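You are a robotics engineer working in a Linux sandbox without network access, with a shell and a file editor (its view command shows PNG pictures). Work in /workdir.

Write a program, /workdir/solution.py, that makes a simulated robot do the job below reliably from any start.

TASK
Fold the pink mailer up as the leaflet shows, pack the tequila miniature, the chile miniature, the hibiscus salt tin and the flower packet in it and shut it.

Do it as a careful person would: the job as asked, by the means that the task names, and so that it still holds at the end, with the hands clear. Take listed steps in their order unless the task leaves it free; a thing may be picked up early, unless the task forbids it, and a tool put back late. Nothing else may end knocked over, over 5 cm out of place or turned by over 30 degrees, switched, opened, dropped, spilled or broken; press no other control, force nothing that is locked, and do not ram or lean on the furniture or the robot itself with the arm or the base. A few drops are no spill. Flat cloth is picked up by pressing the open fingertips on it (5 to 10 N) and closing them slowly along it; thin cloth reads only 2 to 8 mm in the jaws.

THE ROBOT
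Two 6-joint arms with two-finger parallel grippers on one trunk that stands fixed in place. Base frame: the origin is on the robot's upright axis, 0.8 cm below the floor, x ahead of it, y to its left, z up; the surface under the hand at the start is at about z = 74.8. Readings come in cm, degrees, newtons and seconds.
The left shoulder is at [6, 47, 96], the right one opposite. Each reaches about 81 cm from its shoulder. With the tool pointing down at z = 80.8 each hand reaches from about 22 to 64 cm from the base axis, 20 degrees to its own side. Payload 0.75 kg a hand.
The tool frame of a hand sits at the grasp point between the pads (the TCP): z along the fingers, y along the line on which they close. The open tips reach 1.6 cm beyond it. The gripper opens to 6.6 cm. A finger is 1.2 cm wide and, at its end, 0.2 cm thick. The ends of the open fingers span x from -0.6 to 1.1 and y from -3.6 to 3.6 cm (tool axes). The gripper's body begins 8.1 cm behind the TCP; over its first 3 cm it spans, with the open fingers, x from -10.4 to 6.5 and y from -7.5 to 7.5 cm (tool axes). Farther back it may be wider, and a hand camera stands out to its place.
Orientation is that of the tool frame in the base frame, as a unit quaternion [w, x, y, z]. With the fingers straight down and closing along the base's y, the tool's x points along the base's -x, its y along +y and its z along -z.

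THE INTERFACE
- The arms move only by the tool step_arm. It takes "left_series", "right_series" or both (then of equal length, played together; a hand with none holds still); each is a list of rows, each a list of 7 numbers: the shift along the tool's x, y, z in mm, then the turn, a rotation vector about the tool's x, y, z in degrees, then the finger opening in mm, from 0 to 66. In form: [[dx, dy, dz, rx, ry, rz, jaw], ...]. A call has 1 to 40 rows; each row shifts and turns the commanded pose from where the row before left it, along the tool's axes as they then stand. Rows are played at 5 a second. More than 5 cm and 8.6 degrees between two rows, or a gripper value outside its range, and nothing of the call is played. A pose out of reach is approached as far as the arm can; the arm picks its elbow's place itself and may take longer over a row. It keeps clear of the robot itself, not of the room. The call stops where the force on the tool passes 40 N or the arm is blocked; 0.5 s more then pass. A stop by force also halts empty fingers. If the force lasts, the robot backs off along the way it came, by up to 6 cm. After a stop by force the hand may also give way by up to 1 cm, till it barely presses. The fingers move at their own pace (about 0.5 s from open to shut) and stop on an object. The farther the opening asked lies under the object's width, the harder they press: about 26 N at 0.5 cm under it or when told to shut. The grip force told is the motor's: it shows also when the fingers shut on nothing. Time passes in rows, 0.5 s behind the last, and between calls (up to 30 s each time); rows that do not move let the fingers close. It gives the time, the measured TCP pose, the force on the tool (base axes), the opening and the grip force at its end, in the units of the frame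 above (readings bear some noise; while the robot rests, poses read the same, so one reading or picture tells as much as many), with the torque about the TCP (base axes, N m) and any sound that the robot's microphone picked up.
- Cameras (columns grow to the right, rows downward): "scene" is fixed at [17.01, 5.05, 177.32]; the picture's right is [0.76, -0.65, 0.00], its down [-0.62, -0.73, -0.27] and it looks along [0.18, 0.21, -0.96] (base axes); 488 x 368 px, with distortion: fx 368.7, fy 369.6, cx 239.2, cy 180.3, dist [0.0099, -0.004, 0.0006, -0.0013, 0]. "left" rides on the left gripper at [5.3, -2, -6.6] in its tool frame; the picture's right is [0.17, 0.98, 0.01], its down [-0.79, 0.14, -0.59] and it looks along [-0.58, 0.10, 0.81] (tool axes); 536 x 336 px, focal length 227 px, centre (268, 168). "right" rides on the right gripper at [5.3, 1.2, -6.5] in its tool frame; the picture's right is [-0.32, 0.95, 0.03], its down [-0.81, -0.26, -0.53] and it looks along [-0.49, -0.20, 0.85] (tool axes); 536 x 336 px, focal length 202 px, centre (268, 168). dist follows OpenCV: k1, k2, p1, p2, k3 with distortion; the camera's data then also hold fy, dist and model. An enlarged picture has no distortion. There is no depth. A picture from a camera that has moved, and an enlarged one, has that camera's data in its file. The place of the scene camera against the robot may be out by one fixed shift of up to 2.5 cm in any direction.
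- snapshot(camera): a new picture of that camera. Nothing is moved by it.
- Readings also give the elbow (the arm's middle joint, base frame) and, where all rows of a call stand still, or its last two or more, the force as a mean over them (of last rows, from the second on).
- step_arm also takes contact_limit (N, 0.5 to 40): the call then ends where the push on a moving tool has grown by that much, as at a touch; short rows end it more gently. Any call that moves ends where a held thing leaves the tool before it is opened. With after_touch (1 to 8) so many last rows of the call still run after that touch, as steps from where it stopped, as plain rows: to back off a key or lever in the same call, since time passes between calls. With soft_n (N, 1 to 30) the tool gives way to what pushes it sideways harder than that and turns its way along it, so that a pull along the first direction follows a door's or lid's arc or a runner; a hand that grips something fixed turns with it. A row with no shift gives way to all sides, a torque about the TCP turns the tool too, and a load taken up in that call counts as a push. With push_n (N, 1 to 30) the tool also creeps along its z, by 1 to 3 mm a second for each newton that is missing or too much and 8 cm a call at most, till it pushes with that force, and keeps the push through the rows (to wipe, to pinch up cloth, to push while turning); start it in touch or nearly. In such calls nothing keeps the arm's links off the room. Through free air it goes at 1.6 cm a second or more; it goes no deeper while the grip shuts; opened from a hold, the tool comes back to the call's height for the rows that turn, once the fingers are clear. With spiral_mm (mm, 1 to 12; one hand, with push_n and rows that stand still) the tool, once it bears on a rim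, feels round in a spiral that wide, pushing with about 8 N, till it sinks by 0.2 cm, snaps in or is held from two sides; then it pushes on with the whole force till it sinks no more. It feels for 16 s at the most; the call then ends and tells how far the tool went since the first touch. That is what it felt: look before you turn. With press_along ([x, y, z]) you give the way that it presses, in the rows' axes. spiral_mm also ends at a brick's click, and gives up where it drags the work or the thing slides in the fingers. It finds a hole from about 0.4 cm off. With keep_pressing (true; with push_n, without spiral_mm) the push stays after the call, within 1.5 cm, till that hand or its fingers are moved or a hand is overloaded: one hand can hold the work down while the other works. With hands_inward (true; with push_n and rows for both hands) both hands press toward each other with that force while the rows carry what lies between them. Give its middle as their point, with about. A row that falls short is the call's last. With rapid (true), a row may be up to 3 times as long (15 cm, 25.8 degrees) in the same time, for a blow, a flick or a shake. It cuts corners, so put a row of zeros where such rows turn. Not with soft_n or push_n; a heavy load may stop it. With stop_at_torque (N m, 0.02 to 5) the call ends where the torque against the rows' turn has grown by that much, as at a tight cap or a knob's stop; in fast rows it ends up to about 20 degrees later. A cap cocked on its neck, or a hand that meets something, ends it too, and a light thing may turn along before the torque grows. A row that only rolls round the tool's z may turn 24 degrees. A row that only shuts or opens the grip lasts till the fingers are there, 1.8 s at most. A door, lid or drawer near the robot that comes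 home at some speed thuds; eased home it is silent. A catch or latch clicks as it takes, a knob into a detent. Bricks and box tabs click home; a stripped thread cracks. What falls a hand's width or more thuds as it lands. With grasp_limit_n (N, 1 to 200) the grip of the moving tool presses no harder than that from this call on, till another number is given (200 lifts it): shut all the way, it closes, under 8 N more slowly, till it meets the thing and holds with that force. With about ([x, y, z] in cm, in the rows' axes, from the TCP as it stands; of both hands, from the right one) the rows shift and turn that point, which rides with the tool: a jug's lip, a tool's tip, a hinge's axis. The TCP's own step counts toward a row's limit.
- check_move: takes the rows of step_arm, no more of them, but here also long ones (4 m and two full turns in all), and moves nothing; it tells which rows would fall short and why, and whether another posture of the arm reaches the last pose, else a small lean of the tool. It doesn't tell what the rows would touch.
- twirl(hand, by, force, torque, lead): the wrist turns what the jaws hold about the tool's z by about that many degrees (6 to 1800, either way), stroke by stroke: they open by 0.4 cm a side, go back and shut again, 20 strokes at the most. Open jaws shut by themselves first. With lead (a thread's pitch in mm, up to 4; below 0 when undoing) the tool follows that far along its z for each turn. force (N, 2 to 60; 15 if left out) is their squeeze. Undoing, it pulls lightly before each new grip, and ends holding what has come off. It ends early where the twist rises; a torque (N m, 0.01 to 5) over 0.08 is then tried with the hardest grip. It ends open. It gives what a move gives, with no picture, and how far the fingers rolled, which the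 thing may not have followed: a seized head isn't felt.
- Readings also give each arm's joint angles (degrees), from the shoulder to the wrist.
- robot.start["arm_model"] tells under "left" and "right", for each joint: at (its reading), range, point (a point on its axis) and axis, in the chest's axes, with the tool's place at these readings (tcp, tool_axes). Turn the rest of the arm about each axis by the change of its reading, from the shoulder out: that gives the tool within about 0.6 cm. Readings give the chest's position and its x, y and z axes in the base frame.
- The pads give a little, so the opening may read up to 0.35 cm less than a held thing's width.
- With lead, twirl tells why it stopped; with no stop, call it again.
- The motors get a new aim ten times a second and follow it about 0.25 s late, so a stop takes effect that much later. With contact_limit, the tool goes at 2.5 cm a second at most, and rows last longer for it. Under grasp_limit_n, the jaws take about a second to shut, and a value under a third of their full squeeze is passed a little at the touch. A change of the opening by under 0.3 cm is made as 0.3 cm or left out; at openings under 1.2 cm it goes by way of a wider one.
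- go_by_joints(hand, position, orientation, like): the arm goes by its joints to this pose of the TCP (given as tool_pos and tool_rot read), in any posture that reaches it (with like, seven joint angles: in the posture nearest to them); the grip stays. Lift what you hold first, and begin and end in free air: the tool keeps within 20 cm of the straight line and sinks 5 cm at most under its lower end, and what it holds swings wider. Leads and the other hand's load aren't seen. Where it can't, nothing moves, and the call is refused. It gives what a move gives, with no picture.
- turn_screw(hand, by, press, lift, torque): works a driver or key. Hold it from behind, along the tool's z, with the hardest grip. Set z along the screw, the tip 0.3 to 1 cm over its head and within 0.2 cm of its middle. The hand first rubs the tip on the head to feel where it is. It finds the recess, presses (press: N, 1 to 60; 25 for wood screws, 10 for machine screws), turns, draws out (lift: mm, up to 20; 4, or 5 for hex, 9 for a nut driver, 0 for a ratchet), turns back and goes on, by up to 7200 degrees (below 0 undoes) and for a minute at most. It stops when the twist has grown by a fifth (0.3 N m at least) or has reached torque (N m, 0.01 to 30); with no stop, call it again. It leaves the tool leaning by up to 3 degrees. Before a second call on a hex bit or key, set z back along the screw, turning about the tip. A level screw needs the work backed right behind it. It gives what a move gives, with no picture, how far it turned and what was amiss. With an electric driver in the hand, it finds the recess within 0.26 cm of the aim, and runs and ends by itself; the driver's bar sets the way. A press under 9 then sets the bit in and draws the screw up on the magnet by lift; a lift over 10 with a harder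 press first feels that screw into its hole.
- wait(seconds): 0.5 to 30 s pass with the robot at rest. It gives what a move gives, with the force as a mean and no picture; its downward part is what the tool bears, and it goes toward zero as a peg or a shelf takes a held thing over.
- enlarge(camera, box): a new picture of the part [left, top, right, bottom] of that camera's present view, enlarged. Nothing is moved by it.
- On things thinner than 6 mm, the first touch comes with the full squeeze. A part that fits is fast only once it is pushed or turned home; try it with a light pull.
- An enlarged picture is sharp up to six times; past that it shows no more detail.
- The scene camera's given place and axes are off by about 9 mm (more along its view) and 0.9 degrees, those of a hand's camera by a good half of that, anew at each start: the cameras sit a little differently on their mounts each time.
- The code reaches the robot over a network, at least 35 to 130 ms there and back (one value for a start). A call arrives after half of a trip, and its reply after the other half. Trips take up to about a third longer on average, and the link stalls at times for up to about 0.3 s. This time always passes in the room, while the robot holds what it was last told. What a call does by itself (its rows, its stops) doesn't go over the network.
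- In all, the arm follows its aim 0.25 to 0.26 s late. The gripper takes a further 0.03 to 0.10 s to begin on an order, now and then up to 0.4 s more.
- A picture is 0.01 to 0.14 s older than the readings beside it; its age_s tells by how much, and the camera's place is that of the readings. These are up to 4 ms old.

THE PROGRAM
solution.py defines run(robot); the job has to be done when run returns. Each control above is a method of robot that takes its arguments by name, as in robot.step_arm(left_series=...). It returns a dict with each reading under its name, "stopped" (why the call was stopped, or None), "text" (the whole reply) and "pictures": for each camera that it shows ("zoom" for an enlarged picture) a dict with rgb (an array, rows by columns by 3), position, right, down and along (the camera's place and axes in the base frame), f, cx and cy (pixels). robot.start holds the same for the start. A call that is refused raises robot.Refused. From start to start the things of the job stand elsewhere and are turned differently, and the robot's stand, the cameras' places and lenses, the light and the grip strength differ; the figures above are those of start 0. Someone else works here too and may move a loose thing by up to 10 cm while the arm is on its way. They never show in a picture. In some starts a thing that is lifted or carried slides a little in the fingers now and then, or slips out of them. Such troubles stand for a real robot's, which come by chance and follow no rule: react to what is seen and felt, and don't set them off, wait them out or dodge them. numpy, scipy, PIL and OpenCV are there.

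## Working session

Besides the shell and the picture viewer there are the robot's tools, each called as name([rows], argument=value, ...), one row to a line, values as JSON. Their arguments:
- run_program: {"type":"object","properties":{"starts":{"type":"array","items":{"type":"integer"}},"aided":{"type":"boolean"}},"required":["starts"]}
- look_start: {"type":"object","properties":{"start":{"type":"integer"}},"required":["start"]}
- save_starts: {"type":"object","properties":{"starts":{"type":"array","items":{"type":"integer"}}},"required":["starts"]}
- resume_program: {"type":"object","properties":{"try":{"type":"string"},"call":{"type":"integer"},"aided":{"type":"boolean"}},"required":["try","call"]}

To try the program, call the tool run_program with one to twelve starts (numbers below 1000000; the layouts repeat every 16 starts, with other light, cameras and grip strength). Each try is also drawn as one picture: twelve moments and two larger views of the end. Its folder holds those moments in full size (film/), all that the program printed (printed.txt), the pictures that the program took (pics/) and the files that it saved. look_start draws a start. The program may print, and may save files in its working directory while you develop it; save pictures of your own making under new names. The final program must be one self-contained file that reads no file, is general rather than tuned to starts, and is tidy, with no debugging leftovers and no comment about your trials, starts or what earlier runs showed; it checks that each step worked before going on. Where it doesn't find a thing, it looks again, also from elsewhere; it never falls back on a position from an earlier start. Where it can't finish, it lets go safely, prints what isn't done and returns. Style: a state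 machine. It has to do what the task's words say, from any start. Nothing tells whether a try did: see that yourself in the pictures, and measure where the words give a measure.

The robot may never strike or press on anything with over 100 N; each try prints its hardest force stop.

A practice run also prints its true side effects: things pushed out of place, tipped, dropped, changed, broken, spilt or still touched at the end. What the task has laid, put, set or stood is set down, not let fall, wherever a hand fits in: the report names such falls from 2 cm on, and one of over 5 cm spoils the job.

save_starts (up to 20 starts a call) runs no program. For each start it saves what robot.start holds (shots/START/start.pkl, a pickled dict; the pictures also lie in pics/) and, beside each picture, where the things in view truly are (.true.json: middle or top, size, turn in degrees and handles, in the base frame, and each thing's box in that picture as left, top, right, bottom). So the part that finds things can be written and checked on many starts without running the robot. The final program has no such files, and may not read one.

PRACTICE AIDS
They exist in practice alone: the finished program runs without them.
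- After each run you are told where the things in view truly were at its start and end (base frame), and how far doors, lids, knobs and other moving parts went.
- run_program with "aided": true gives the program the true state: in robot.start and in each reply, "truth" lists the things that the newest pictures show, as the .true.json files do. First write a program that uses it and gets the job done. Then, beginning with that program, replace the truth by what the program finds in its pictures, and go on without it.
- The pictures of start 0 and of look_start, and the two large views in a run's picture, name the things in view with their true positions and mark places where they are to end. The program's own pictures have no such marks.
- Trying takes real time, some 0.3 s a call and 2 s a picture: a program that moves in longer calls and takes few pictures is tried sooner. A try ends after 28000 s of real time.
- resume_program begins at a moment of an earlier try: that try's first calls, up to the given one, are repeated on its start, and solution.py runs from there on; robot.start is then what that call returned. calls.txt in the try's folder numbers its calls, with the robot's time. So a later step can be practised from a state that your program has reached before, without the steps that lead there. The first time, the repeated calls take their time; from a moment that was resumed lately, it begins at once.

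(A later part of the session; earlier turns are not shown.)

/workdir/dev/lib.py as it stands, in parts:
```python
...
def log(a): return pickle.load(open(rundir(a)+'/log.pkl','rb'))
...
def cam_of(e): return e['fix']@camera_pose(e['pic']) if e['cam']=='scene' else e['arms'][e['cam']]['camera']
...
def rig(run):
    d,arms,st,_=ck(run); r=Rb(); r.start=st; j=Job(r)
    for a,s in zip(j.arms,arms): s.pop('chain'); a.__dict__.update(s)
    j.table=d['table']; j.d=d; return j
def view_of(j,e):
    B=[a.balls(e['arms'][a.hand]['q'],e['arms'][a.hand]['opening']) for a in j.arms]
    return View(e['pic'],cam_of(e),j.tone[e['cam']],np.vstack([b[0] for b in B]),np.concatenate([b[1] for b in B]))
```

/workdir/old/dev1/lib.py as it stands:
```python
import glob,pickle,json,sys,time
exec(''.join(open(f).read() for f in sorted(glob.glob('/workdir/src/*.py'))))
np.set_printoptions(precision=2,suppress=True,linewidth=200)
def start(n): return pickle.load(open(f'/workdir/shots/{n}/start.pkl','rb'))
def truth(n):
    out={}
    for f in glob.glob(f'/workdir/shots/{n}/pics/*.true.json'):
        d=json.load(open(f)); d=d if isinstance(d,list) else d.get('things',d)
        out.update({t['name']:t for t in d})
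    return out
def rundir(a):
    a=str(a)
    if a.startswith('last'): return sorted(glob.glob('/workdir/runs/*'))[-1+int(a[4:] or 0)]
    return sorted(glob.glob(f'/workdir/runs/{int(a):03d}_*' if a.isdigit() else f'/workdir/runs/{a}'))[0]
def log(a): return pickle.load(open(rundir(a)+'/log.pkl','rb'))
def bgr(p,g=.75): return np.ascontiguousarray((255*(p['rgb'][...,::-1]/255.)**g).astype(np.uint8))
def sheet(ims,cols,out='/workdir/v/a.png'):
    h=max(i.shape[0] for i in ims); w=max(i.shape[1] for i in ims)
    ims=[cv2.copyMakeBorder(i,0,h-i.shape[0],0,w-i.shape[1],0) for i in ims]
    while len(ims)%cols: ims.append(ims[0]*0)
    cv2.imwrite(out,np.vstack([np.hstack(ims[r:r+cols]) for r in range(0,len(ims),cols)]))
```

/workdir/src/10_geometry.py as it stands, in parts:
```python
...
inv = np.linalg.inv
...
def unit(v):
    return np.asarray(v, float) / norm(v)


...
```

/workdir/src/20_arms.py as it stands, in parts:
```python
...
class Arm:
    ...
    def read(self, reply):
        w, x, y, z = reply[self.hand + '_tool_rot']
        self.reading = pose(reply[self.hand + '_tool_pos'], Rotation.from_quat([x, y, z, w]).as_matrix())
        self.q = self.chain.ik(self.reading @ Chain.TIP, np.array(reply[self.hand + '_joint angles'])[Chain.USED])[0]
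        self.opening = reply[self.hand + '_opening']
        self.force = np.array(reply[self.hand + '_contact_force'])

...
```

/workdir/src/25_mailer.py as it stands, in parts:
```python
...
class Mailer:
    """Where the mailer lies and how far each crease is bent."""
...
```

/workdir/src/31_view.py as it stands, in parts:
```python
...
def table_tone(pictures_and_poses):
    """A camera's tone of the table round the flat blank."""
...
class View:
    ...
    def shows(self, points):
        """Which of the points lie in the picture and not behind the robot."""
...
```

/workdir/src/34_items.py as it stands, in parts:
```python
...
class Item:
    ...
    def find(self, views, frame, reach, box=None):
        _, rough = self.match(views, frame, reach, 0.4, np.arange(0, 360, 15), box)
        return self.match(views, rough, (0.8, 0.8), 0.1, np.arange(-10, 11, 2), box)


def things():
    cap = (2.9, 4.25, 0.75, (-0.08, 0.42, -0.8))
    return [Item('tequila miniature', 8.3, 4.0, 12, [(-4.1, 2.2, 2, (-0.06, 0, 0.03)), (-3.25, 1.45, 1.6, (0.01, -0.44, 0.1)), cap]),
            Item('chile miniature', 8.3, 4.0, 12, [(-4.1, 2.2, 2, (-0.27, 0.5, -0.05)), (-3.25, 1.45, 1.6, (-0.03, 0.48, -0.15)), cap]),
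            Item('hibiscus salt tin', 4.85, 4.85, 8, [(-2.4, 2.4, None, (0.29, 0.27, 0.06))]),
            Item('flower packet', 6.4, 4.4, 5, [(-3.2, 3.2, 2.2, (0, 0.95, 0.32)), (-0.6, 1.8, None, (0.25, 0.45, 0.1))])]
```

```bash
cd /workdir && for f in x13 x14 x15 x18 x20 x25 x26; do echo "#### $f"; cat dev/$f.py; done
```

```text
#### x13
def look(j,angles={},tag='see',cams=('scene',)):
    j.box=j.box.bent(angles); see_truth(j,tag,cams)
Job.look=look
def span(a,b,step=6): return np.linspace(a,b,math.ceil(abs(b-a)/step)+1)
def shift_item(j,arm,name,to):
    if DRY: return
    j.robot.snapshot(camera='scene'); t=j.robot.truth[name]; p=apply(j.bridge,(*t['centre'][:2],0)); yaw=t['yaw']+heading(j.bridge[:3,0])
    if t['size'][0]<t['size'][1]: yaw+=90
    def G(x,y,z,yaw): return pose((x,y,j.table+z),pointing(yaw,90,0))
    yaw=wrap(yaw-30,180)+30; yaw2=yaw+wrap(to[2]-yaw,180)
    j.travel(arm,G(*p[:2],3.5,yaw),6.6); j.move(arm,G(*p[:2],.35,yaw)); j.grip(arm,0,grasp_limit_n=7); note(name,arm.opening)
    if arm.opening<1: j.grip(arm,6.6,grasp_limit_n=200); j.move(arm,shifted(arm.aim,4*Z)); return
    j.move(arm,G(*p[:2],1.3,yaw),G(*to[:2],1.3,yaw2),G(*to[:2],.35,yaw2)); j.grip(arm,6.6,grasp_limit_n=200); j.move(arm,G(*to[:2],4,yaw2))
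def slot_grip(j,a,y,roll):
    K=lambda x,z,F=0,jaw=0:(x,y,z,0,90,roll,jaw,0,0,-F)
    j.go(a,K(9.2,2))
    for x in (9.2,9.1,9.3,9.15,9.25,9,9.4):
        j.trace(a,K(x,.9),K(x,.4),step=.4); j.settle(a); j.trace(a,K(x,.2),K(x,-.15,2),K(x,-.15,5),step=.3); p=j.tip_of(a)
        j.grip(a,1.3); note('tap',p,a.opening,j.tip_of(a)); closeup(j,a,0,'tap')
        if a.opening<.7: return
        j.let_go(a,1); j.look()
    raise Trouble('no slot')
def carry(j,a,to):
    B=j.box.place; turn=wrap(to[2]-heading(B[:3,0])); G=inv(B)@shifted(a.tip,.25*Z)
    j.move(a,*[flat_pose(*(B[:2,3]+(vec(*to[:2])-B[:2,3])*t),B[2,3],heading(B[:3,0])+turn*t)@G for t in np.linspace(0,1,9)],step=1.2,turn=4)
    j.box=j.box.moved(flat_pose(*to[:2],B[2,3],to[2])); j.look(tag='carried')
def s_clear(j):
    L,R=j.arms; j.look()
    shift_item(j,R,'chile miniature',(26,-18.5,0)); shift_item(j,R,'flower packet',(44,-19,0)); j.park(R)
    slot_grip(j,L,3.1,-90); carry(j,L,(35,7,-12)); j.hold(R,7,-4,(80,55,0),jaw=4); j.grip(L,0); j.let_go(L); j.let_go(R); j.park(L); j.park(R); j.look()
    return 'front'
def s_front(j):
    L,R=j.arms
    j.hold(L,-2,-1.5,(285,50,0)); j.look()
    for el,jaw,F in ((85,3,10),(85,3,11),(80,0,11),(88,3,12),(85,3,13)):
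        j.scoop(R,(4,-5.9),6.18,(90,el,90),jaw,60,F); j.look({'front wall':30},'scooped')
        if j.box.angles['front wall']>15: break
    j.let_go(L); j.hold(L,-4,1.7,(280,52,0)); j.look()
    def K(a,F=0,press=0): return (*behind((11.7,-5.9),90,6.18,3.6,a,71,.7-.35*(a>140)),90,52,0,6,0,F*sin(a),F*cos(a)-press)
    a=j.box.angles['front wall']; k=vec(*K(max(a,32)))
    j.go(R,k+[0,-1.5,1,0,0,0,0,0,0,0]); j.trace(R,k+[0,-1.5,0,0,0,0,0,0,0,0],*[K(t,min(5,(t-a)/6)) for t in span(max(a,32),100,10)]); j.look({'front wall':100},'100')
    j.trace(R,*[K(t,6) for t in span(100,170,10)],K(175,0,12),K(175,0,20)); j.look({'front wall':175},'flat',('scene','left'))
    j.let_go(L); j.look()
    return 'lid'
def s_lid(j):
    L,R=j.arms; x=-5
    for el,jaw,F in ((85,3,11),(85,3,11),(80,0,11),(88,3,12),(85,3,13)):
        j.scoop(L,(x,11.98),17.22,(270,el,90),jaw,35,F); j.look({'lid':8},'scooped')
        if j.box.angles['lid']>4: break
    def K(a,r=None):
        r=r or np.interp(a,(0,8,20),(22.2,21.8,21))
        return (np.interp(a,(0,100),(-2,0)),5.9+r*cos(a),.1+r*sin(a),265,np.interp(a,(0,12,90,180),(50,25,25,55)),90,0)
    j.trace(L,(x,30.8,3,265,55,90,0),K(0,24.2),K(0))
    j.trace(L,*[K(t) for t in span(0,120,4)],*[K(t) for t in span(120,45,8)],step=2); j.look({'back wall':50,'lid':14},'arc1')
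    def K(a,F=0,r=8.6): return (0,5.9+r*cos(a),r*sin(a),265,np.interp(a,(50,90,160),(22,25,55)),90,0,0,-F*sin(a),F*cos(a))
    j.go(L,K(42)); j.trace(L,*[K(t,min(2.5,(t-42)/20)) for t in span(42,124)]); j.look({'back wall':118,'lid':20},'124')
    j.let_go(R,.3)
    def KR(a): return (*behind((11.7,-5.9),90,6.18,3.6,a,71,.7),90,52,0,6)
    j.trace(R,*[KR(t) for t in span(165,80,12)],(13,-13,4,90,52,0,6)); j.look({'front wall':100},'left'); j.park(R)
    j.trace(L,*[K(t,3) for t in span(124,156)],step=.6); j.look({'back wall':160,'lid':-12},'156',('scene','right'))
    j.trace(L,*[K(t) for t in span(156,75)]); j.look({'back wall':92,'lid':4}); j.park(L); j.look(tag='parked',cams=('scene','right'))
    return 'turn'
def experiment(j,name):
    name=globals().get('FIRST') or name
    while 's_'+name in globals():
        name=globals()['s_'+name](j); keep(j,name)

#### x14
def s_front(j):
    L,R=j.arms
    j.hold(L,0,0,(285,48,0)); j.look()
    for el,jaw,F in ((80,3,11),(80,0,11),(85,3,12),(85,3,13)):
        j.scoop(R,(3,-5.9),6.18,(90,el,90),jaw,55,F); j.look({'front wall':23},'scooped')
        if j.box.angles['front wall']>10: break
    j.let_go(L); j.hold(L,-2,1.5,(285,48,0)); j.look()
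    def K(a,F=0): return (*behind((2.7,-5.9),90,6.18,4.8,a,66,.2),90,55,90,0,0,F*sin(a),F*cos(a))
    a=j.box.angles['front wall']; k=vec(*K(max(a,16)))
    j.go(R,k+[0,-1,1,0,0,0,0,0,0,0]); j.trace(R,k+[0,-1,0,0,0,0,0,0,0,0],*[K(t,min(4,(t-a)/6)) for t in span(max(a,16),80,10)]); j.look({'front wall':80},'80')
    for hold in (0,0,0,0,0,10,30,30,90,0):
        j.trace(R,*[K(t,min(4,(t-70)/12)) for t in span(70,135,10)],K(137,6))
        for w in range(math.ceil(hold/30)): j.robot.wait(seconds=min(30,hold))
        j.look(tag=f'in {hold}'); note(R.force)
        j.trace(R,*[K(t) for t in span(135,60,12)]); j.look(tag='out')
    for w in range(3): j.robot.wait(seconds=30); j.look(tag='waited')
    return 'x'
#### x15
def s_front(j):
    L,R=j.arms
    j.hold(R,2,-1,(85,55,0)); j.look()
    for el,jaw,F in ((85,3,11),(85,3,11),(80,0,11),(88,3,12),(85,3,13)):
        j.scoop(L,(-1,11.98),17.22,(270,el,90),jaw,35,F); j.look({'lid':8},'scooped')
        if j.box.angles['lid']>4: break
    j.let_go(R); j.go(R,(3,-14,4,90,80,90,3)); j.hold(L,-1,-.5,(285,48,0)); j.look()
    for el,jaw,F in ((80,3,12),(80,0,12),(85,3,12),(85,3,13)):
        j.scoop(R,(3,-5.9),6.18,(90,el,90),jaw,55,F); j.look({'front wall':23},'scooped')
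        if j.box.angles['front wall']>14: break
    def F(a,f=0,press=0): return (*behind((0,-5.9),90,6.18,4.8,a,69,.6),90,np.interp(a,(70,135),(50,32)),0,6,0,f*sin(a),f*cos(a)-press)
    a=j.box.angles['front wall']; k=vec(*F(max(a,19)))
    j.go(R,k+[0,-1.2,1,0,0,0,0,0,0,0]); j.trace(R,k+[0,-1.2,0,0,0,0,0,0,0,0],*[F(t,min(4,(t-a)/6)) for t in span(max(a,19),135,10)],F(136,6,9)); j.look({'front wall':135},'135')
    j.let_go(L); j.look()
    return 'lid'
def s_lid(j):
    L,R=j.arms
    def K(a,r=None):
        r=r or np.interp(a,(0,8,20),(22.2,21.8,21))
        return (0,5.9+r*cos(a),.1+r*sin(a),265,np.interp(a,(0,12,90,180),(50,25,25,55)),90,0)
    j.go(L,(0,30.8,3,265,55,90,0)); j.trace(L,K(0,24.2),K(0))
    j.trace(L,*[K(t) for t in span(0,115,4)],step=2); j.look({'back wall':90,'lid':30},'arc1')
    j.trace(L,*[K(t) for t in span(115,40,8)],step=2); j.look({'back wall':45,'lid':14},'back')
    def K(a,F=0,r=8.6): return (0,5.9+r*cos(a),r*sin(a),265,np.interp(a,(50,90,160),(20,25,55)),90,0,0,-F*sin(a),F*cos(a))
    j.go(L,K(38)); j.trace(L,*[K(t,min(2.5,(t-38)/20)) for t in span(38,120)]); j.look({'back wall':114,'lid':20},'120')
    j.trace(L,*[K(t,3) for t in span(120,138)],K(139,5),step=.6); j.look({'back wall':135,'lid':12},'139')
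    j.robot.wait(seconds=20); j.look(tag='waited',cams=('scene','right'))
    j.trace(L,*[K(t) for t in span(139,70)]); j.look({'back wall':82,'lid':12})
    def F(a): return (*behind((0,-5.9),90,6.18,4.8,a,69,.6),90,np.interp(a,(70,135),(50,32)),0,6)
    j.trace(R,*[F(t) for t in span(135,60,12)]); j.look({'front wall':82})
    j.park(L); j.park(R); j.look(tag='parked',cams=('scene','right'))
    return 'turn'
#### x18
def clamp(j,a,x,y,z,att,press=0,jaw=3):
    T=j.place_of(a,(x,y,z,*att,0)); j.travel(a,shifted(T,-5*T[:3,2]),jaw); j.move(a,T); j.settle(a); j.grip(a,0); note('clamp',a.opening)
    if press: j.move(a,T,push=-press*Z)
def unclamp(j,a,jaw=3):
    j.move(a,a.aim); j.grip(a,jaw); j.move(a,shifted(a.aim,-5*a.aim[:3,2]))
def carry(j,a,to):
    B=j.box.place; turn=wrap(to[2]-heading(B[:3,0])); G=inv(B)@a.aim
    j.move(a,*[flat_pose(*(B[:2,3]+(vec(*to[:2])-B[:2,3])*t),B[2,3]+.2*(0<t<1),heading(B[:3,0])+turn*t)@G for t in np.linspace(0,1,9)],step=1.2,turn=5)
    j.box=j.box.moved(flat_pose(*to[:2],B[2,3],to[2])); j.look(tag='carried')
def s_turn(j):
    L,R=j.arms
    j.robot.wait(seconds=15); j.look(tag='idle'); clamp(j,L,3,-6.3,3,(90,84,-90)); j.look(tag='clamped'); carry(j,L,(35,8.5,-50)); carry(j,L,(35,8.5,-90)); unclamp(j,L); j.look()
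    clamp(j,L,4,-5.9,2.5,(180,70,180),8); j.look({'front wall':90},'anchored',('scene','left'))
    return 'ears'
def ears(j,A):
    h=A.hand+' '
    for s,name,lean in ((-1,'front ear',0),(1,'back ear',.45)):
        def K(a):
            r,off=4,np.interp(a,(0,60),(.7,.3))
            return (9.5+r*cos(a)+off*sin(a),s*(5.9+lean-r*sin(a)+off*cos(a)),3,180+(s>0)*np.interp(a,(0,130),(25,0)),35 if s>0 else 50,0,0)
        k=vec(*K(-18)); j.go(A,k+[3,0,1,0,0,0,0]); j.trace(A,*[K(a) for a in span(-18,125,12)],(13,s*2.5,3,180,35,0,0)); j.look({h+name:65},name)
    K=lambda x,F=0:(x,.2,3,180,33,0,6.4,-F,0,0)
    j.trace(A,K(13),K(7.3,3)); j.look({h+'front ear':135,h+'back ear':135},'both',('scene',j.other(A).hand)); j.robot.wait(seconds=15); j.trace(A,K(7.3),K(14)); j.look({h+'front ear':80,h+'back ear':80},'ears',('scene',A.hand))
def s_ears(j):
    ears(j,j.right); return 'side'
def side(j,A):
    h=A.hand+' '; C=('scene',A.hand)
    def bent(a,b,c): return {h+'outer wall':a,h+'wall top':b,h+'inner wall':c}
    for el,jaw,F in ((80,3,10),(80,3,11),(85,3,10),(85,0,11)):
        j.scoop(A,(10.3,0),12.4,(180,el,-90),jaw,50,F); j.look(bent(13,0,0),'scooped',C)
        e=apply(inv(j.box.place)@j.box.frames[h+'inner wall'],(A.side*22.7,0,0))*[A.side,1,1]; note('edge at',e)
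        if e[2]>1.7: break
    def K(x,z,el,jaw=0,roll=0): return (x,-1.5,z,180,el,roll,jaw)
    def U(a): r=np.interp(a,(0,24),(11.6,10.6)); return K(9.87+r*cos(a),.1+r*sin(a),np.interp(a,(0,20),(55,45)))
    def V(a,r=4.5):
        x=9.2+r*cos(a)+.3*sin(a); return K(x,5.9+r*sin(a)-.2*cos(a),90,10.3-x,-90)
    j.go(A,K(24.5,2,55),-1); j.trace(A,K(24,.1,55),*[U(a) for a in span(0,52)],finger=-1); j.look(bent(50,0,0),'50',C)
    assert j.box.angles[h+'outer wall']>5
    path=[U(52),K(10,8.2,55),K(8.3,7.3,70,0,-30),K(7,6.3,85,0,-70),K(5.5,6.2,90,2,-90),V(180)]
    for i,(a,b) in enumerate(zip(path,path[1:])): j.trace(A,a,b,finger=-1); j.look(bent(90,min(90,i*45),0),'p%d'%i,C)
    for a,b in ((180,205),(205,235),(235,250)): j.trace(A,*[V(t) for t in span(a,b,8)],finger=-1); j.look(bent(90,90,b-180),str(b),C)
    j.trace(A,V(250),K(9.05,1.5,90,.5,-90),finger=-1); j.grip(A,0); j.look(bent(90,90,90),'pinched',C); note(A.opening)
    j.grip(A,3); j.trace(A,K(9.5,1.5,90,3,-90),K(9.5,8,90,3,-90)); j.look(tag='done',cams=C)
FIRST='regrip'
def s_regrip(j):
    L,R=j.arms
    unclamp(j,L); j.look(); clamp(j,L,7.5,7,4.2,(180,32,0),0,6); j.trace(L,(7.5,5.7,4.2,180,32,0,0,0,0,-8)); j.look({'back wall':91},'anchored',('scene','right')); return 'side'
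def s_side(j):
    side(j,j.right); return 'swap'
#### x20
def clamp(j,a,x,y,z,att,press=0,jaw=3):
    T=j.place_of(a,(x,y,z,*att,0)); j.travel(a,shifted(T,-5*T[:3,2]),jaw); j.move(a,T); j.settle(a); j.grip(a,0); note('clamp',a.opening)
    if press: j.move(a,T,push=-press*Z)
def unclamp(j,a,jaw=3):
    j.move(a,a.aim); j.grip(a,jaw); j.move(a,shifted(a.aim,-5*a.aim[:3,2]))
def carry(j,a,to):
    B=j.box.place; turn=wrap(to[2]-heading(B[:3,0])); G=inv(B)@a.aim
    j.move(a,*[flat_pose(*(B[:2,3]+(vec(*to[:2])-B[:2,3])*t),B[2,3]+.2*(0<t<1),heading(B[:3,0])+turn*t)@G for t in np.linspace(0,1,9)],step=1.2,turn=5)
    j.box=j.box.moved(flat_pose(*to[:2],B[2,3],to[2])); j.look(tag='carried')
def s_turn(j):
    L,R=j.arms
    j.robot.wait(seconds=15); j.look(tag='idle'); clamp(j,L,3,-6.3,3,(90,84,-90)); j.look(tag='clamped'); carry(j,L,(35,8.5,-50)); carry(j,L,(35,8.5,-90)); unclamp(j,L); j.look()
    clamp(j,L,4,-5.9,2.5,(180,70,180),8); j.look({'front wall':90},'anchored',('scene','left'))
    return 'ears'
def ears(j,A):
    h=A.hand+' '
    for s,name,lean in ((-1,'front ear',0),(1,'back ear',.45)):
        def K(a):
            r,off=4,np.interp(a,(0,60),(.7,.3))
            return (9.5+r*cos(a)+off*sin(a),s*(5.9+lean-r*sin(a)+off*cos(a)),3,180+(s>0)*np.interp(a,(0,130),(25,0)),35 if s>0 else 50,0,0)
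        k=vec(*K(-18)); j.go(A,k+[3,0,1,0,0,0,0]); j.trace(A,*[K(a) for a in span(-18,125,12)],(13,s*2.5,3,180,35,0,0)); j.look({h+name:65},name)
    K=lambda x,F=0:(x,.2,3,180,33,0,6.4,-F,0,0)
    j.trace(A,K(13),K(7.3,3)); j.look({h+'front ear':135,h+'back ear':135},'both',('scene',j.other(A).hand)); j.robot.wait(seconds=15); j.trace(A,K(7.3),K(14)); j.look({h+'front ear':80,h+'back ear':80},'ears',('scene',A.hand))
def s_ears(j):
    ears(j,j.right); return 'side'
def side(j,A):
    h=A.hand+' '; C=('scene',A.hand)
    def bent(a,b,c): return {h+'outer wall':a,h+'wall top':b,h+'inner wall':c}
    for el,jaw,F in ((80,3,10),(80,3,11),(85,3,10),(85,0,11)):
        j.scoop(A,(10.3,0),12.4,(180,el,-90*A.side),jaw,50,F); j.look(bent(13,0,0),'scooped',C)
        e=apply(inv(j.box.place)@j.box.frames[h+'inner wall'],(A.side*22.7,0,0))*[A.side,1,1]; note('edge at',e)
        if e[2]>1.7: break
    def K(x,z,el,jaw=0,roll=0): return (x,-1.5,z,180,el,roll,jaw)
    def U(a): r=np.interp(a,(0,24),(11.6,10.6)); return K(9.87+r*cos(a),.1+r*sin(a),np.interp(a,(0,20),(55,45)))
    def V(a,r=4.5):
        x=9.2+r*cos(a)+.3*sin(a); return K(x,5.9+r*sin(a)-.2*cos(a),90,10.3-x,-90)
    j.go(A,K(24.5,2,55),-1); j.trace(A,K(24,.1,55),*[U(a) for a in span(0,52)],finger=-1); j.look(bent(50,0,0),'50',C)
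    assert j.box.angles[h+'outer wall']>5
    path=[U(52),K(10,8.2,55),K(8.3,7.3,70,0,-30),K(7,6.3,85,0,-70),K(5.5,6.2,90,2,-90),V(180)]
    for i,(a,b) in enumerate(zip(path,path[1:])): j.trace(A,a,b,finger=-1)
def roll(j,A):
    C=('scene',A.hand); y=-1.5; h=A.hand+' '
    def K(x,z,jaw=None,el=90): return (x,y,z,180,el,-90,10.1-x if jaw is None else jaw)
    def V(a,r): return K(9.2+r*cos(a)+.3*sin(a),5.9+r*sin(a)-.2*cos(a))
    def see(t): j.look(tag=t,cams=C); note('   open',A.opening,A.force)
    j.trace(A,*[V(t,np.interp(t,(180,245),(4.8,4.3))) for t in span(180,245,8)],finger=-1); see('245')
    for z in (2.3,2.6,2.9):
        j.trace(A,V(245,4.2),K(8.9,z,.9),finger=-1); j.grip(A,0); see(f'pinch {z}')
        if A.opening<1.3: break
        j.grip(A,2.6); j.trace(A,V(245,4.3),finger=-1)
    j.box=j.box.bent({h+'outer wall':90,h+'wall top':90,h+'inner wall':90,h+'front ear':90,h+'back ear':90})
    j.grip(A,3); j.trace(A,K(9.5,2,3),K(9.5,8,3)); see('done')
def seat(j,A):
    K=lambda z,F=0:(9.3,-1.5,z,180,90,-90,0,0,0,-F)
    j.heard=''; j.trace(A,K(8),K(6.6)); j.settle(A); j.trace(A,K(6.3,3),K(6.1,8)); j.look(tag='8N',cams=('scene',A.hand)); j.trace(A,K(6.1,15)); j.look(tag='15N',cams=('scene',A.hand)); j.trace(A,K(6.3),K(8)); j.look(tag='seated',cams=('scene',A.hand)); note('click' in j.heard)
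def s_swap(j):
    L,R=j.arms
    seat(j,R); clamp(j,R,9.5,-1.5,3,(180,90,-90),8); unclamp(j,L); j.trace(L,(19,5.9,10,180,32,0,3)); j.look(tag='free',cams=('scene','left'))
    ears(j,L); return 'side2'
def s_side2(j):
    side(j,j.left); return 'roll2'
def s_roll2(j):
    L,R=j.arms
    roll(j,L); seat(j,L); unclamp(j,R); j.park(L); j.park(R); j.look(tag='parked',cams=('scene','left','right')); return 'pack'
#### x25
def pack(j,name,x,z,force):
    if DRY: t=TRUTH[name]
    else: j.robot.snapshot(camera='scene'); t=j.robot.truth[name]
    p=apply(j.bridge,(*t['centre'][:2],0)); yaw=t['yaw']+heading(j.bridge[:3,0])+90*(t['size'][0]<t['size'][1]); w=min(t['size'][:2])
    A=j.left if p[1]>j.box.place[1,3] else j.right
    P=j.place_of(A,(x,.3,z+.5,90,80,180,0)); qp=A.solve(P)
    Gs=[pose((*p[:2],j.table+.5),pointing(a,80,180)) for a in (yaw,yaw+180)]
    G=min((G for G in Gs if A.solve(G) is not None),key=lambda G:-min(g.min() for k,g in j.gaps(A,A.solve(G),6.6).items() if k!='table'))
    j.travel(A,shifted(G,3.5*Z),6.6); j.settle(A); j.move(A,G); j.grip(A,0,grasp_limit_n=force); w=A.opening if not DRY else w; note(name,w)
    j.move(A,shifted(G,8.5*Z)); j.travel(A,shifted(P,(8.5-z)*Z)); j.move(A,shifted(P,Z)); j.settle(A); j.move(A,shifted(P,-.1*Z),step=.3); j.grip(A,w+.7,grasp_limit_n=200); j.look(tag=name,cams=(A.hand,'scene'))
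    j.move(A,shifted(P,-(9-z)*P[:3,2])); j.park(A)
def s_pack(j):
    global TRUTH
    if DRY:
        TRUTH={}
        for e in pickle.load(open(os.path.dirname(RESUME)+'/log.pkl','rb')): TRUTH.update(e['truth'])
    else: j.look(cams=('scene','left','right'))
    pack(j,'chile miniature',3.1,0,12); pack(j,'hibiscus salt tin',3.1,0,8); pack(j,'flower packet',3.1,1.8,5)
    j.look(tag='packed',cams=('scene','right')); return 'wings'
def on_panel(j,A,name,angles,point,z,x):
    m=vec(A.side,1,1); z,x=unit(m*z),unit(m*x)
    return j.box.bent(angles).frames[name]@pose(m*point,np.c_[x,np.cross(z,x),z])
def s_wings(j):
    def W(A,lid,w,back=0): return on_panel(j,A,A.hand+' lid wing',{'lid':lid,A.hand+' lid wing':w},(12.3,19.2,-.15),(-sin(12),-cos(12),0),(cos(12),-sin(12),0))@pose(-back*Z)
    lid=j.box.angles['lid']; C=('scene','left','right')
    for A in j.arms: j.travel(A,W(A,lid,0,5),4)
    j.play({A:A.line([W(A,lid,0)]) for A in j.arms}); j.play({A:[(A.goal,0,FREE)]*2 for A in j.arms}); j.look(tag='pinched',cams=C); note([A.opening for A in j.arms])
    def go(path,tag):
        rows={A:[] for A in j.arms}
        for l,w in path:
            for A in j.arms: rows[A]=A.line([W(A,l,w)],0,3,8,rows[A],-1.5*Z)
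        j.box=j.box.bent({'lid':l,'left lid wing':w,'right lid wing':w}); j.play(rows); j.look(tag=tag,cams=C); note([A.opening for A in j.arms])
    go([(lid+(10-lid)*w/94,w) for w in span(0,94)]+[(l,94) for l in span(10,46,4)]+[(48,90)],'l50')
    return 'tuck'
def s_tuck(j):
    j.blocks['wall']=(vec(-100,58,0),vec(200,200,300))
    L,R=j.arms; C=('scene','left','right')
    def off(A):
        j.move(A,A.aim); j.grip(A,1.3); T=shifted(A.aim,-3.5*A.aim[:3,2]); j.move(A,T,shifted(T,j.box.place[:3,0]*A.side*8+3*Z))
    def T(lid,t,back=0): return on_panel(j,L,'tuck flap',{'lid':lid,'tuck flap':t},(6.6+back,26.6,-.15),-X,Y)
    def go(path,tag):
        j.move(L,*[T(*p) for p in path],step=1.5); j.look(dict(zip(('lid','tuck flap'),path[-1])),tag,C); note(L.opening)
    off(L); j.look(tag='left off',cams=C); lid=j.box.angles['lid']
    j.travel(L,T(lid,0,5),4); j.move(L,T(lid,0)); j.grip(L,0); note(L.opening); off(R); j.look(tag='right off',cams=C)
    go([(l,0) for l in span(lid,66)],'66')
    K=lambda z,F=0:(3.5,5.0,z,180,50,0,0,-.1*F,-.2*F,-F)
    j.go(R,K(9)); j.trace(R,K(7.2)); j.settle(R); j.trace(R,K(6.6,3),K(6.5,7),K(6.5,13)); j.look(tag='held',cams=C)
    go([(np.interp(t,(0,40,100),(66,56,52)),t) for t in span(0,100)],'100'); j.robot.wait(seconds=10)
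    j.grip(L,1); j.move(L,T(52,92),T(52,75),T(52,75,5)); j.look({'lid':53,'tuck flap':55},'free',C)
    return 'shut'
def s_shut(j):
    L,R=j.arms; C=('scene','left','right')
    def P(lid,t,out=0,F=0,jaw=6.4,D=0):
        p=apply(inv(j.box.place)@j.box.bent({'lid':lid,'tuck flap':t}).frames['tuck flap'],(0,27,-.5-out)); return (*p,100,55,-90,jaw,0,-F*cos(lid+t),-F*sin(lid+t)-D)
    l0,t0=j.box.angles['lid'],j.box.angles['tuck flap']
    j.go(L,P(l0,t0,2),1); last=(l0,t0,0,1,6.4,0)
    for p in ((55,113,0,5,6.4,0),(55,113,0,4,3.7,0),(62,113,0,3,3.7,4),(69,108,0,2,3.7,4)):
        j.trace(L,*[P(*p) for p in np.linspace(last,p,6)],step=.5,finger=1); last=p; j.look({'lid':p[0],'tuck flap':p[1]},f'{p[0]:.0f} {p[1]}',C); note(L.opening)
    j.trace(L,P(69,102,0,0,6),P(64,102,3,0,6),finger=1); j.look(tag='let',cams=C)
    def Q(lid,out=0,F=0):
        p=apply(inv(j.box.place)@j.box.bent({'lid':lid}).frames['lid'],(0,22.3,-.5-out)); return (*p,100,70,-90,0,0,0,-F)
    l0=j.box.angles['lid']; j.go(L,Q(l0,2)); j.trace(L,*[Q(l,0,3) for l in span(l0,90,3)],Q(90,0,6)); j.look({'lid':90,'tuck flap':90},'pressed',C);  j.trace(L,Q(90,0,14)); j.look(tag='14',cams=C); j.robot.wait(seconds=10); j.let_go(R); j.look(tag='up',cams=C)
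    j.let_go(L); j.park(L); j.park(R); j.look(tag='parked'); j.robot.wait(seconds=20); j.look(tag='end',cams=('scene','left','right'))
    return 'end'
#### x26
OVERVIEWS={'left':[(34,40,0,90,0),(36,22,-20,80,0),(40,36,-15,75,-150)],'right':[(32,-12,0,90,0),(38,-2,30,75,20),(38,-12,45,70,-135)]}
import json
def s_survey(j):
    j.survey(); return 'over'
def s_over(j):
    j.robot.tag='full'; j.robot.enlarge(camera='scene',box=[0,0,488,368]); peek(j,'blank',at=(0,8,0),half=36); j.look()
    for a in j.arms:
        for x,y,*att in OVERVIEWS[a.hand]:
            j.travel(a,pose((x,y,j.table+19),pointing(*att)),0); j.robot.tag='over'; j.picture(a.hand)
        j.park(a)
    for it in j.items:
        t=j.robot.truth[it.name]; it.place=j.bridge@flat_pose(*t['centre'][:2],-CARD,t['yaw']+90); it.loose=True
    note('bridge',untwist(j.bridge))
    for it in j.items:
        a=j.left if it.place[1,3]>15 else j.right
        s,G=j.best_grasp(a,it,PACKING_LEANS)
        if s<.5: s,G=j.best_grasp(a,it,ALL_LEANS)
        G=it.place@G; j.robot.tag=it.name
        j.travel(a,shifted(G,10*Z),6.6); j.picture(a.hand); j.move(a,shifted(G,6*Z)); j.picture(a.hand); note(it.name,s,j.allows(a,G)); j.park(a)
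    return 'end'
```

```bash
cd /workdir && cat dev/t8.py dev/plan.py dev/t4.py; cat runs/064_start8/out.txt | cut -c1-220
```

```text
exec(open('/workdir/dev/lib.py').read())
for n in (0,3,4,5,6,8,9,13):
    run=f'064_start{n}'; L=log(run); j=rig(run); box=Mailer(*j.d['box'])
    E=[e for e in L if e['tag'].startswith(('over','full'))]
    j.tone={c:table_tone([(e['pic'],inv(cam_of(e))@box.place) for e in E if e['cam']==c]) for c in ('scene','left','right')}
    V=[view_of(j,e) for e in E]; t0=time.time(); R=map_room(V,box)
    print(n,'turn',R.turn,vec(R.near,R.right,R.left),'leaf',round(heading(R.axes[3][:,0]),1),R.low[3,0,:2],R.high[3,0,1].round(),round(time.time()-t0,1))
    for it,s in zip(things(),j.d['items']):
        t0=time.time(); sc,P=it.find(V,flat_pose(41,18,j.table,0),(26,46),box); t1=time.time()-t0
        o=[f'{sc:.2f}',untwist(inv(s['place'])@P)[[0,1,5]].round(1)]
        for e in L:
            if e['tag'].startswith(it.name):
                sc,P=it.find([view_of(j,e)],s['place'],(9,9),box); o+=[f'{sc:.2f}',untwist(inv(s['place'])@P)[[0,1,5]].round(1)]
        y=40 if s['place'][1,3]<15 else -6
        print('  ',it.name[:3],*o,'false %.2f'%it.find(V,flat_pose(41,y,j.table,0),(26,24),box)[0],round(t1,1))
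exec(open('/workdir/dev/lib.py').read())
ims=[]
k=3.6
for n in range(16):
    s=start(n); T=truth(n); p=s['pictures']['scene']; z=T['pink mailer']['centre'][2]
    xs=np.arange(90,0,-1/k); ys=np.arange(72,-38,-1/k)
    G=np.stack([*np.meshgrid(xs,ys,indexing='ij'),np.full((len(xs),len(ys)),z)],-1)
    im=sample(bgr(p,.6),pixels(p,apply(inv(camera_pose(p)),G)))
    for x in range(0,90,10): cv2.putText(im,str(x),(0,int((90-x)*k)+3),0,.3,(0,255,255))
    for y in range(-30,70,10):
        cv2.putText(im,str(y),(int((72-y)*k)-6,10),0,.3,(0,255,255))
        for x in range(0,90,10): cv2.circle(im,(int((72-y)*k),int((90-x)*k)),0,(0,255,255))
    cv2.putText(im,str(n),(20,30),0,.7,(255,255,0),2)
    ims.append(im)
    print(n,np.round(p['position']),[(a,np.round(t['centre'][:2]).tolist(),t.get('size'),t.get('yaw')) for a,t in T.items() if not a.startswith(('pink','teq','chile','hib','flower'))])
sheet(ims,4)
exec(open('/workdir/dev/lib.py').read())
class Rb: pass
for n in range(16):
    r=Rb(); r.start=start(n); j=Job(r); T=truth(n); m=T['pink mailer']
    j.table=m['centre'][2]-.15; j.box=Mailer(flat_pose(*m['centre'][:2],j.table+.3,m['yaw'])); j.items=things(); j.room=Room([[(-99, 63, 0), (199, 99, 199)], [(-99, -99, 0), (199, -26, 84)]])
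    for a in j.arms: a.goal=REST[a.hand]
    for it in j.items: t=T[it.name]; it.place=flat_pose(*t['centre'][:2],j.table,t['yaw']+90); it.loose=True
    out=[]; t0=time.time()
    for it in j.items:
        a=j.left if it.place[1,3]>15 else j.right
        s1,_=j.best_grasp(a,it,PACKING_LEANS); s2,G=j.best_grasp(a,it,ALL_LEANS)
        out.append(f'{it.name[:3]} {s1:.1f} {s2:.1f} ({np.degrees(np.arccos(-G[2,2])):.0f})')
    print(n,*out,round(time.time()-t0,1))
scene 204 [ 36.7   21.39  74.6   -0.    -0.   -96.02]
cal [ 36.63  20.85  74.57  -0.    -0.   -95.22] [2.4 2.9 1.5 2.5 2.7 2.8 1.3 1.2 1.2 1.6 0.9 1.8 0.9 0.5 1.  1.6 1.7 0.3]
=== over at call 40, 81s, cpu 6
[42 81s] blank: l [-22.   -3.5  30.5] e[ 0.3 -0.1  0.2] r [44.4 -7.8 33.2] e[ 0.1 -0.1  0.1] |  | [36.3, 20.8, 74.6] -95.0 0
[43 81s] see: l [-22.   -3.5  30.5] e[ 0.3 -0.1  0.2] r [44.4 -7.8 33.2] e[ 0.1 -0.1  0.1] |  | [36.3, 20.8, 74.6] -95.0 0
bridge [ 0.3   0.15 74.57  0.    0.   -0.19]
tequila miniature 0.99 True
chile miniature -1.4 True
hibiscus salt tin 2.85 True
flower packet 2.45 True
=== end at call 81, 146s, cpu 8
```

```bash
cd /workdir && python3 dev/plan.py; ls -la v/
```

```text
0 [ 17.   5. 177.] []
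1 [ 11.  25. 171.] []
2 [ 16. -63. 106.] []
3 [-21. -43. 110.] []
4 [ 21. -68. 115.] []
5 [-24. -43. 113.] []
6 [ 19. -59. 116.] []
7 [ 16. -61. 118.] []
8 [-23. -43. 114.] []
9 [  7.  17. 172.] []
10 [ 18.  23. 181.] []
11 [ 19.  36. 166.] []
12 [  7. -13. 203.] []
13 [-17. -40. 119.] []
14 [ 16. -64. 114.] []
15 [ 17.   1. 174.] []
total 10908
drwxr-xr-x  2 agent agent    4096 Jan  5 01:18 .
drwxr-xr-x 11 agent agent    4096 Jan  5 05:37 ..
-rw-r--r--  1 agent agent 2410312 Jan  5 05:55 a.png
-rw-r--r--  1 agent agent 4056591 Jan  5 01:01 all.png
-rw-r--r--  1 agent agent 1936701 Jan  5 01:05 b.png
-rw-r--r--  1 agent agent   95756 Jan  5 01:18 cal.pkl
-rw-r--r--  1 agent agent 2653527 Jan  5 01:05 rect_raw.png
```

View /workdir/v/a.png

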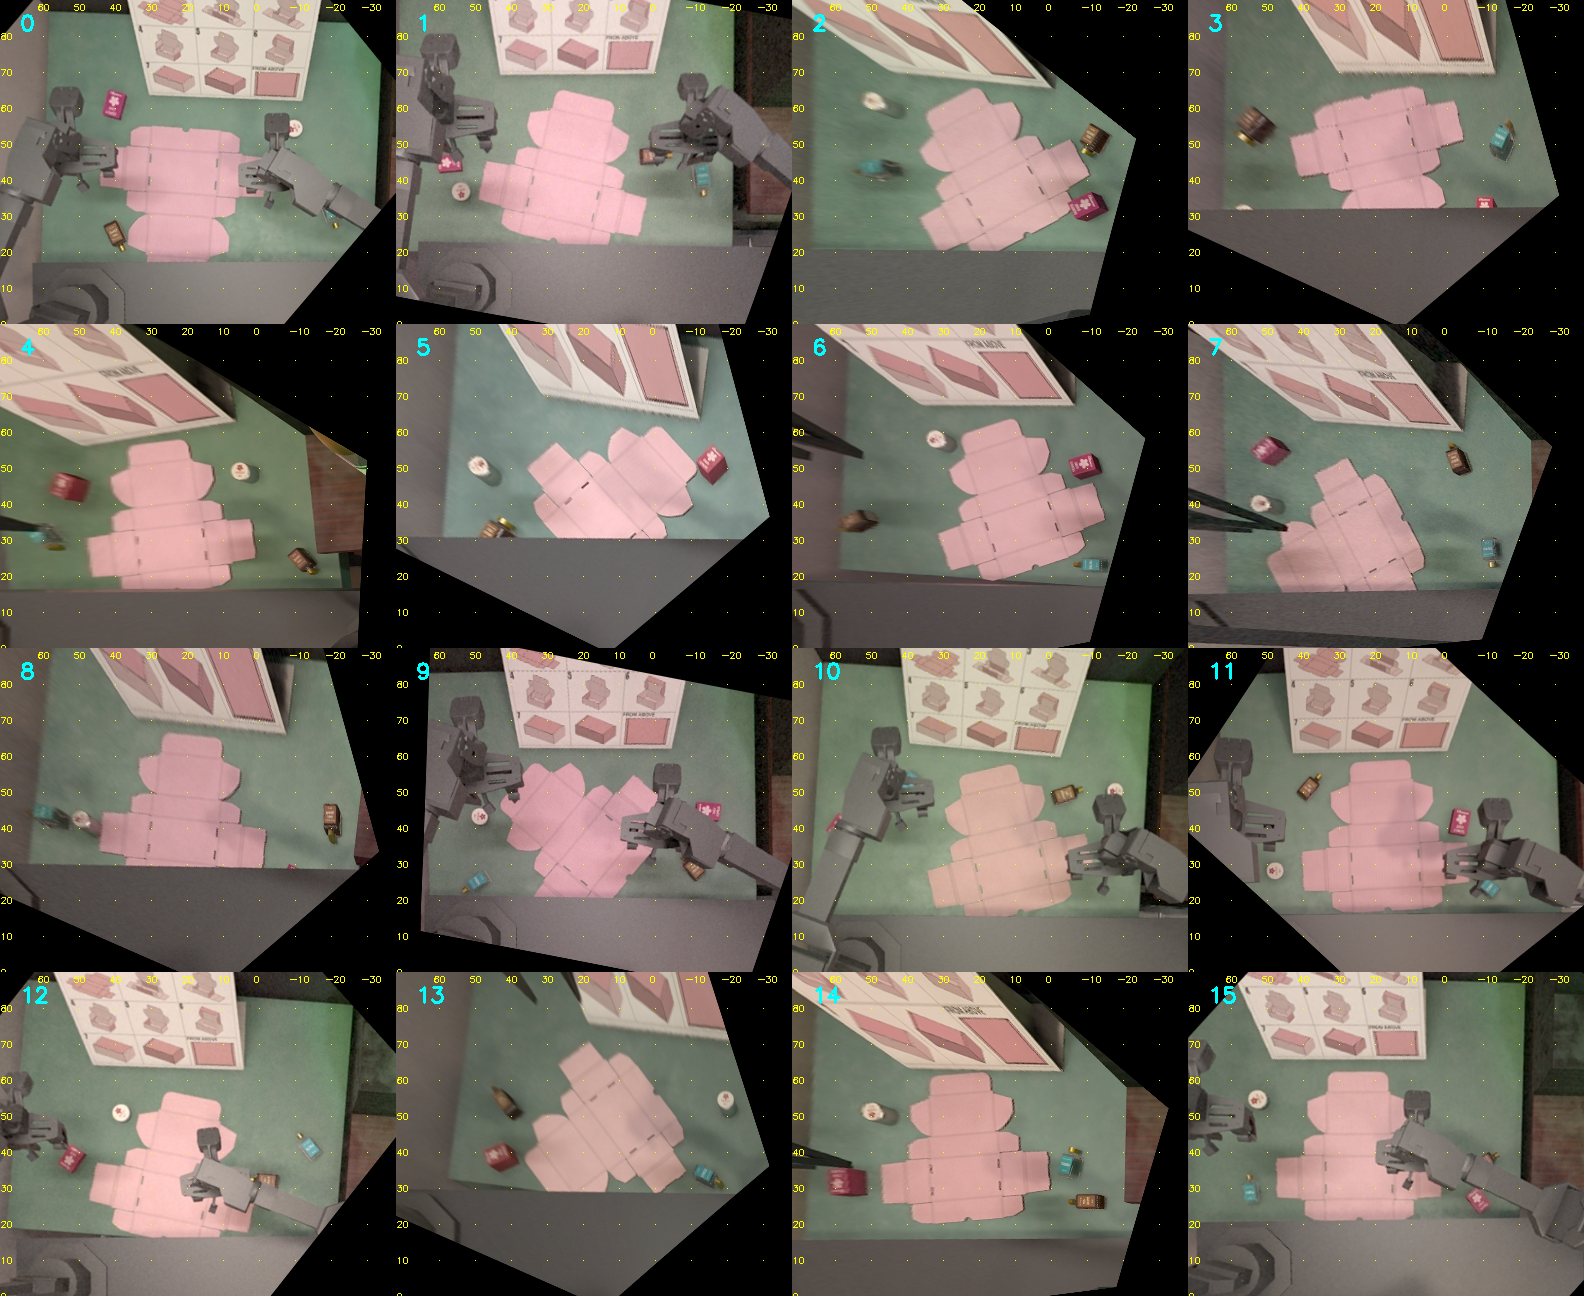

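```bash
cd /workdir && cat > dev/t9.py <<'EOF'
exec(open('/workdir/dev/lib.py').read())
for n in (0,3,4,5,6,8,9,13):
    run=f'064_start{n}'; L=log(run); j=rig(run); box=Mailer(*j.d['box'])
    E=[e for e in L if e['tag'].startswith(('over','full'))]
    j.tone={c:table_tone([(e['pic'],inv(cam_of(e))@box.place) for e in E if e['cam']==c]) for c in ('scene','left','right')}
    V=[view_of(j,e) for e in E]
    print(n)
    for s in j.d['items']:
        print('  ',s['name'][:3],s['place'][:2,3].round(),[round(float(it.find(V,s['place'],(1.5,1.5),box)[0]),2) for it in things()],'seen by',[round(float(v.shows(s['place'][None,:3,3]+1.5*Z)[0]*unit(v.eye-s['place'][:3,3])[2]),2) for v in V])
EOF
python3 dev/t9.py
```

```text
0
   teq [ 31. -17.] [0.75, 0.19, 0.1, 0.13] seen by [0.97, 0.0, 0.0, 0.0, 0.96, 0.87, 0.94]
   chi [24. 42.] [0.0, 0.81, 0.38, 0.67] seen by [0.95, 0.0, 0.0, 0.0, 0.0, 0.0, 0.43]
   hib [54. -7.] [0.0, 0.47, 0.82, 0.5] seen by [0.94, 0.0, 0.57, 0.0, 0.0, 0.75, 0.0]
   flo [60. 42.] [0.0, 0.36, 0.23, 0.72] seen by [0.88, 0.0, 0.59, 0.0, 0.0, 0.44, 0.42]
3
   teq [ 49. -17.] [0.74, 0.0, 0.0, 0.0] seen by [0.43, 0.0, 0.52, 0.0, 0.0, 0.75, 0.0]
   chi [53. 49.] [0.0, 0.77, 0.44, 0.68] seen by [0.29, 0.0, 0.59, 0.85, 0.0, 0.42, 0.0]
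   hib [29. 49.] [0.0, 0.5, 0.77, 0.49] seen by [0.0, 0.92, 0.0, 0.0, 0.0, 0.0, 0.38]
   flo [ 30. -12.] [0.0, 0.6, 0.41, 0.92] seen by [0.0, 0.0, 0.0, 0.0, 0.99, 0.0, 0.92]
4
   teq [30. 54.] [0.66, 0.0, 0.0, 0.15] seen by [0.31, 0.86, 0.0, 0.0, 0.0, 0.0, 0.37]
   chi [ 24. -16.] [0.0, 0.72, 0.43, 0.68] seen by [0.6, 0.0, 0.0, 0.0, 0.0, 0.0, 0.0]
   hib [48.  0.] [0.0, 0.4, 0.81, 0.48] seen by [0.48, 0.0, 0.68, 0.0, 0.0, 0.86, 0.0]
   flo [43. 47.] [0.0, 0.47, 0.29, 0.88] seen by [0.33, 0.0, 0.0, 0.92, 0.0, 0.0, 0.0]
5
   teq [ 23. -16.] [0.76, 0.26, 0.15, 0.13] seen by [0.0, 0.0, 0.0, 0.0, 0.0, 0.0, 0.0]
   chi [30. 41.] [0.0, 0.77, 0.41, 0.6] seen by [0.37, 1.0, 0.0, 0.0, 0.0, 0.0, 0.44]
   hib [46. 44.] [0.0, 0.48, 0.79, 0.4] seen by [0.33, 0.0, 0.71, 0.93, 0.0, 0.0, 0.42]
   flo [ 48. -15.] [0.0, 0.44, 0.28, 0.84] seen by [0.45, 0.0, 0.53, 0.0, 0.0, 0.78, 0.97]
6
   teq [ 23. -11.] [0.77, 0.0, 0.0, 0.0] seen by [0.67, 0.0, 0.0, 0.0, 0.0, 0.0, 0.0]
   chi [33. 53.] [0.0, 0.87, 0.33, 0.62] seen by [0.35, 0.87, 0.0, 0.0, 0.0, 0.0, 0.37]
   hib [56. 30.] [0.0, 0.43, 0.83, 0.44] seen by [0.4, 0.7, 0.0, 0.0, 0.0, 0.54, 0.49]
   flo [50. -9.] [0.0, 0.44, 0.27, 0.77] seen by [0.59, 0.0, 0.58, 0.0, 0.0, 0.81, 0.0]
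8
   teq [41. 56.] [0.78, 0.0, 0.0, 0.0] seen by [0.32, 0.78, 0.0, 0.8, 0.0, 0.0, 0.0]
   chi [ 41. -21.] [0.0, 0.83, 0.35, 0.61] seen by [0.51, 0.0, 0.0, 0.0, 0.84, 0.77, 0.98]
   hib [40. 45.] [0.0, 0.66, 0.65, 0.64] seen by [0.34, 0.9, 0.72, 0.93, 0.0, 0.0, 0.4]
   flo [ 25. -11.] [0.06, 0.34, 0.31, 0.33] seen by [0.0, 0.0, 0.0, 0.0, 0.0, 0.0, 0.0]
9
   teq [23. 50.] [0.86, 0.0, 0.0, 0.13] seen by [0.94, 0.0, 0.0, 0.0, 0.0, 0.0, 0.38]
   chi [ 28. -10.] [0.0, 0.86, 0.36, 0.58] seen by [0.95, 0.0, 0.0, 0.0, 1.0, 0.0, 0.0]
   hib [41. 48.] [0.0, 0.42, 0.79, 0.41] seen by [0.91, 0.87, 0.0, 0.89, 0.0, 0.0, 0.0]
   flo [ 43. -14.] [0.0, 0.43, 0.31, 0.8] seen by [0.9, 0.0, 0.0, 0.0, 0.0, 0.84, 1.0]
13
   teq [ 31. -11.] [0.76, 0.12, 0.0, 0.09] seen by [0.64, 0.0, 0.0, 0.0, 0.99, 0.0, 0.93]
   chi [50. 45.] [0.0, 0.86, 0.4, 0.58] seen by [0.39, 0.0, 0.63, 0.9, 0.0, 0.0, 0.4]
   hib [ 51. -16.] [0.0, 0.38, 0.83, 0.36] seen by [0.54, 0.0, 0.51, 0.0, 0.0, 0.73, 0.0]
   flo [35. 46.] [0.0, 0.48, 0.32, 0.87] seen by [0.42, 0.93, 0.0, 0.89, 0.0, 0.0, 0.4]
```

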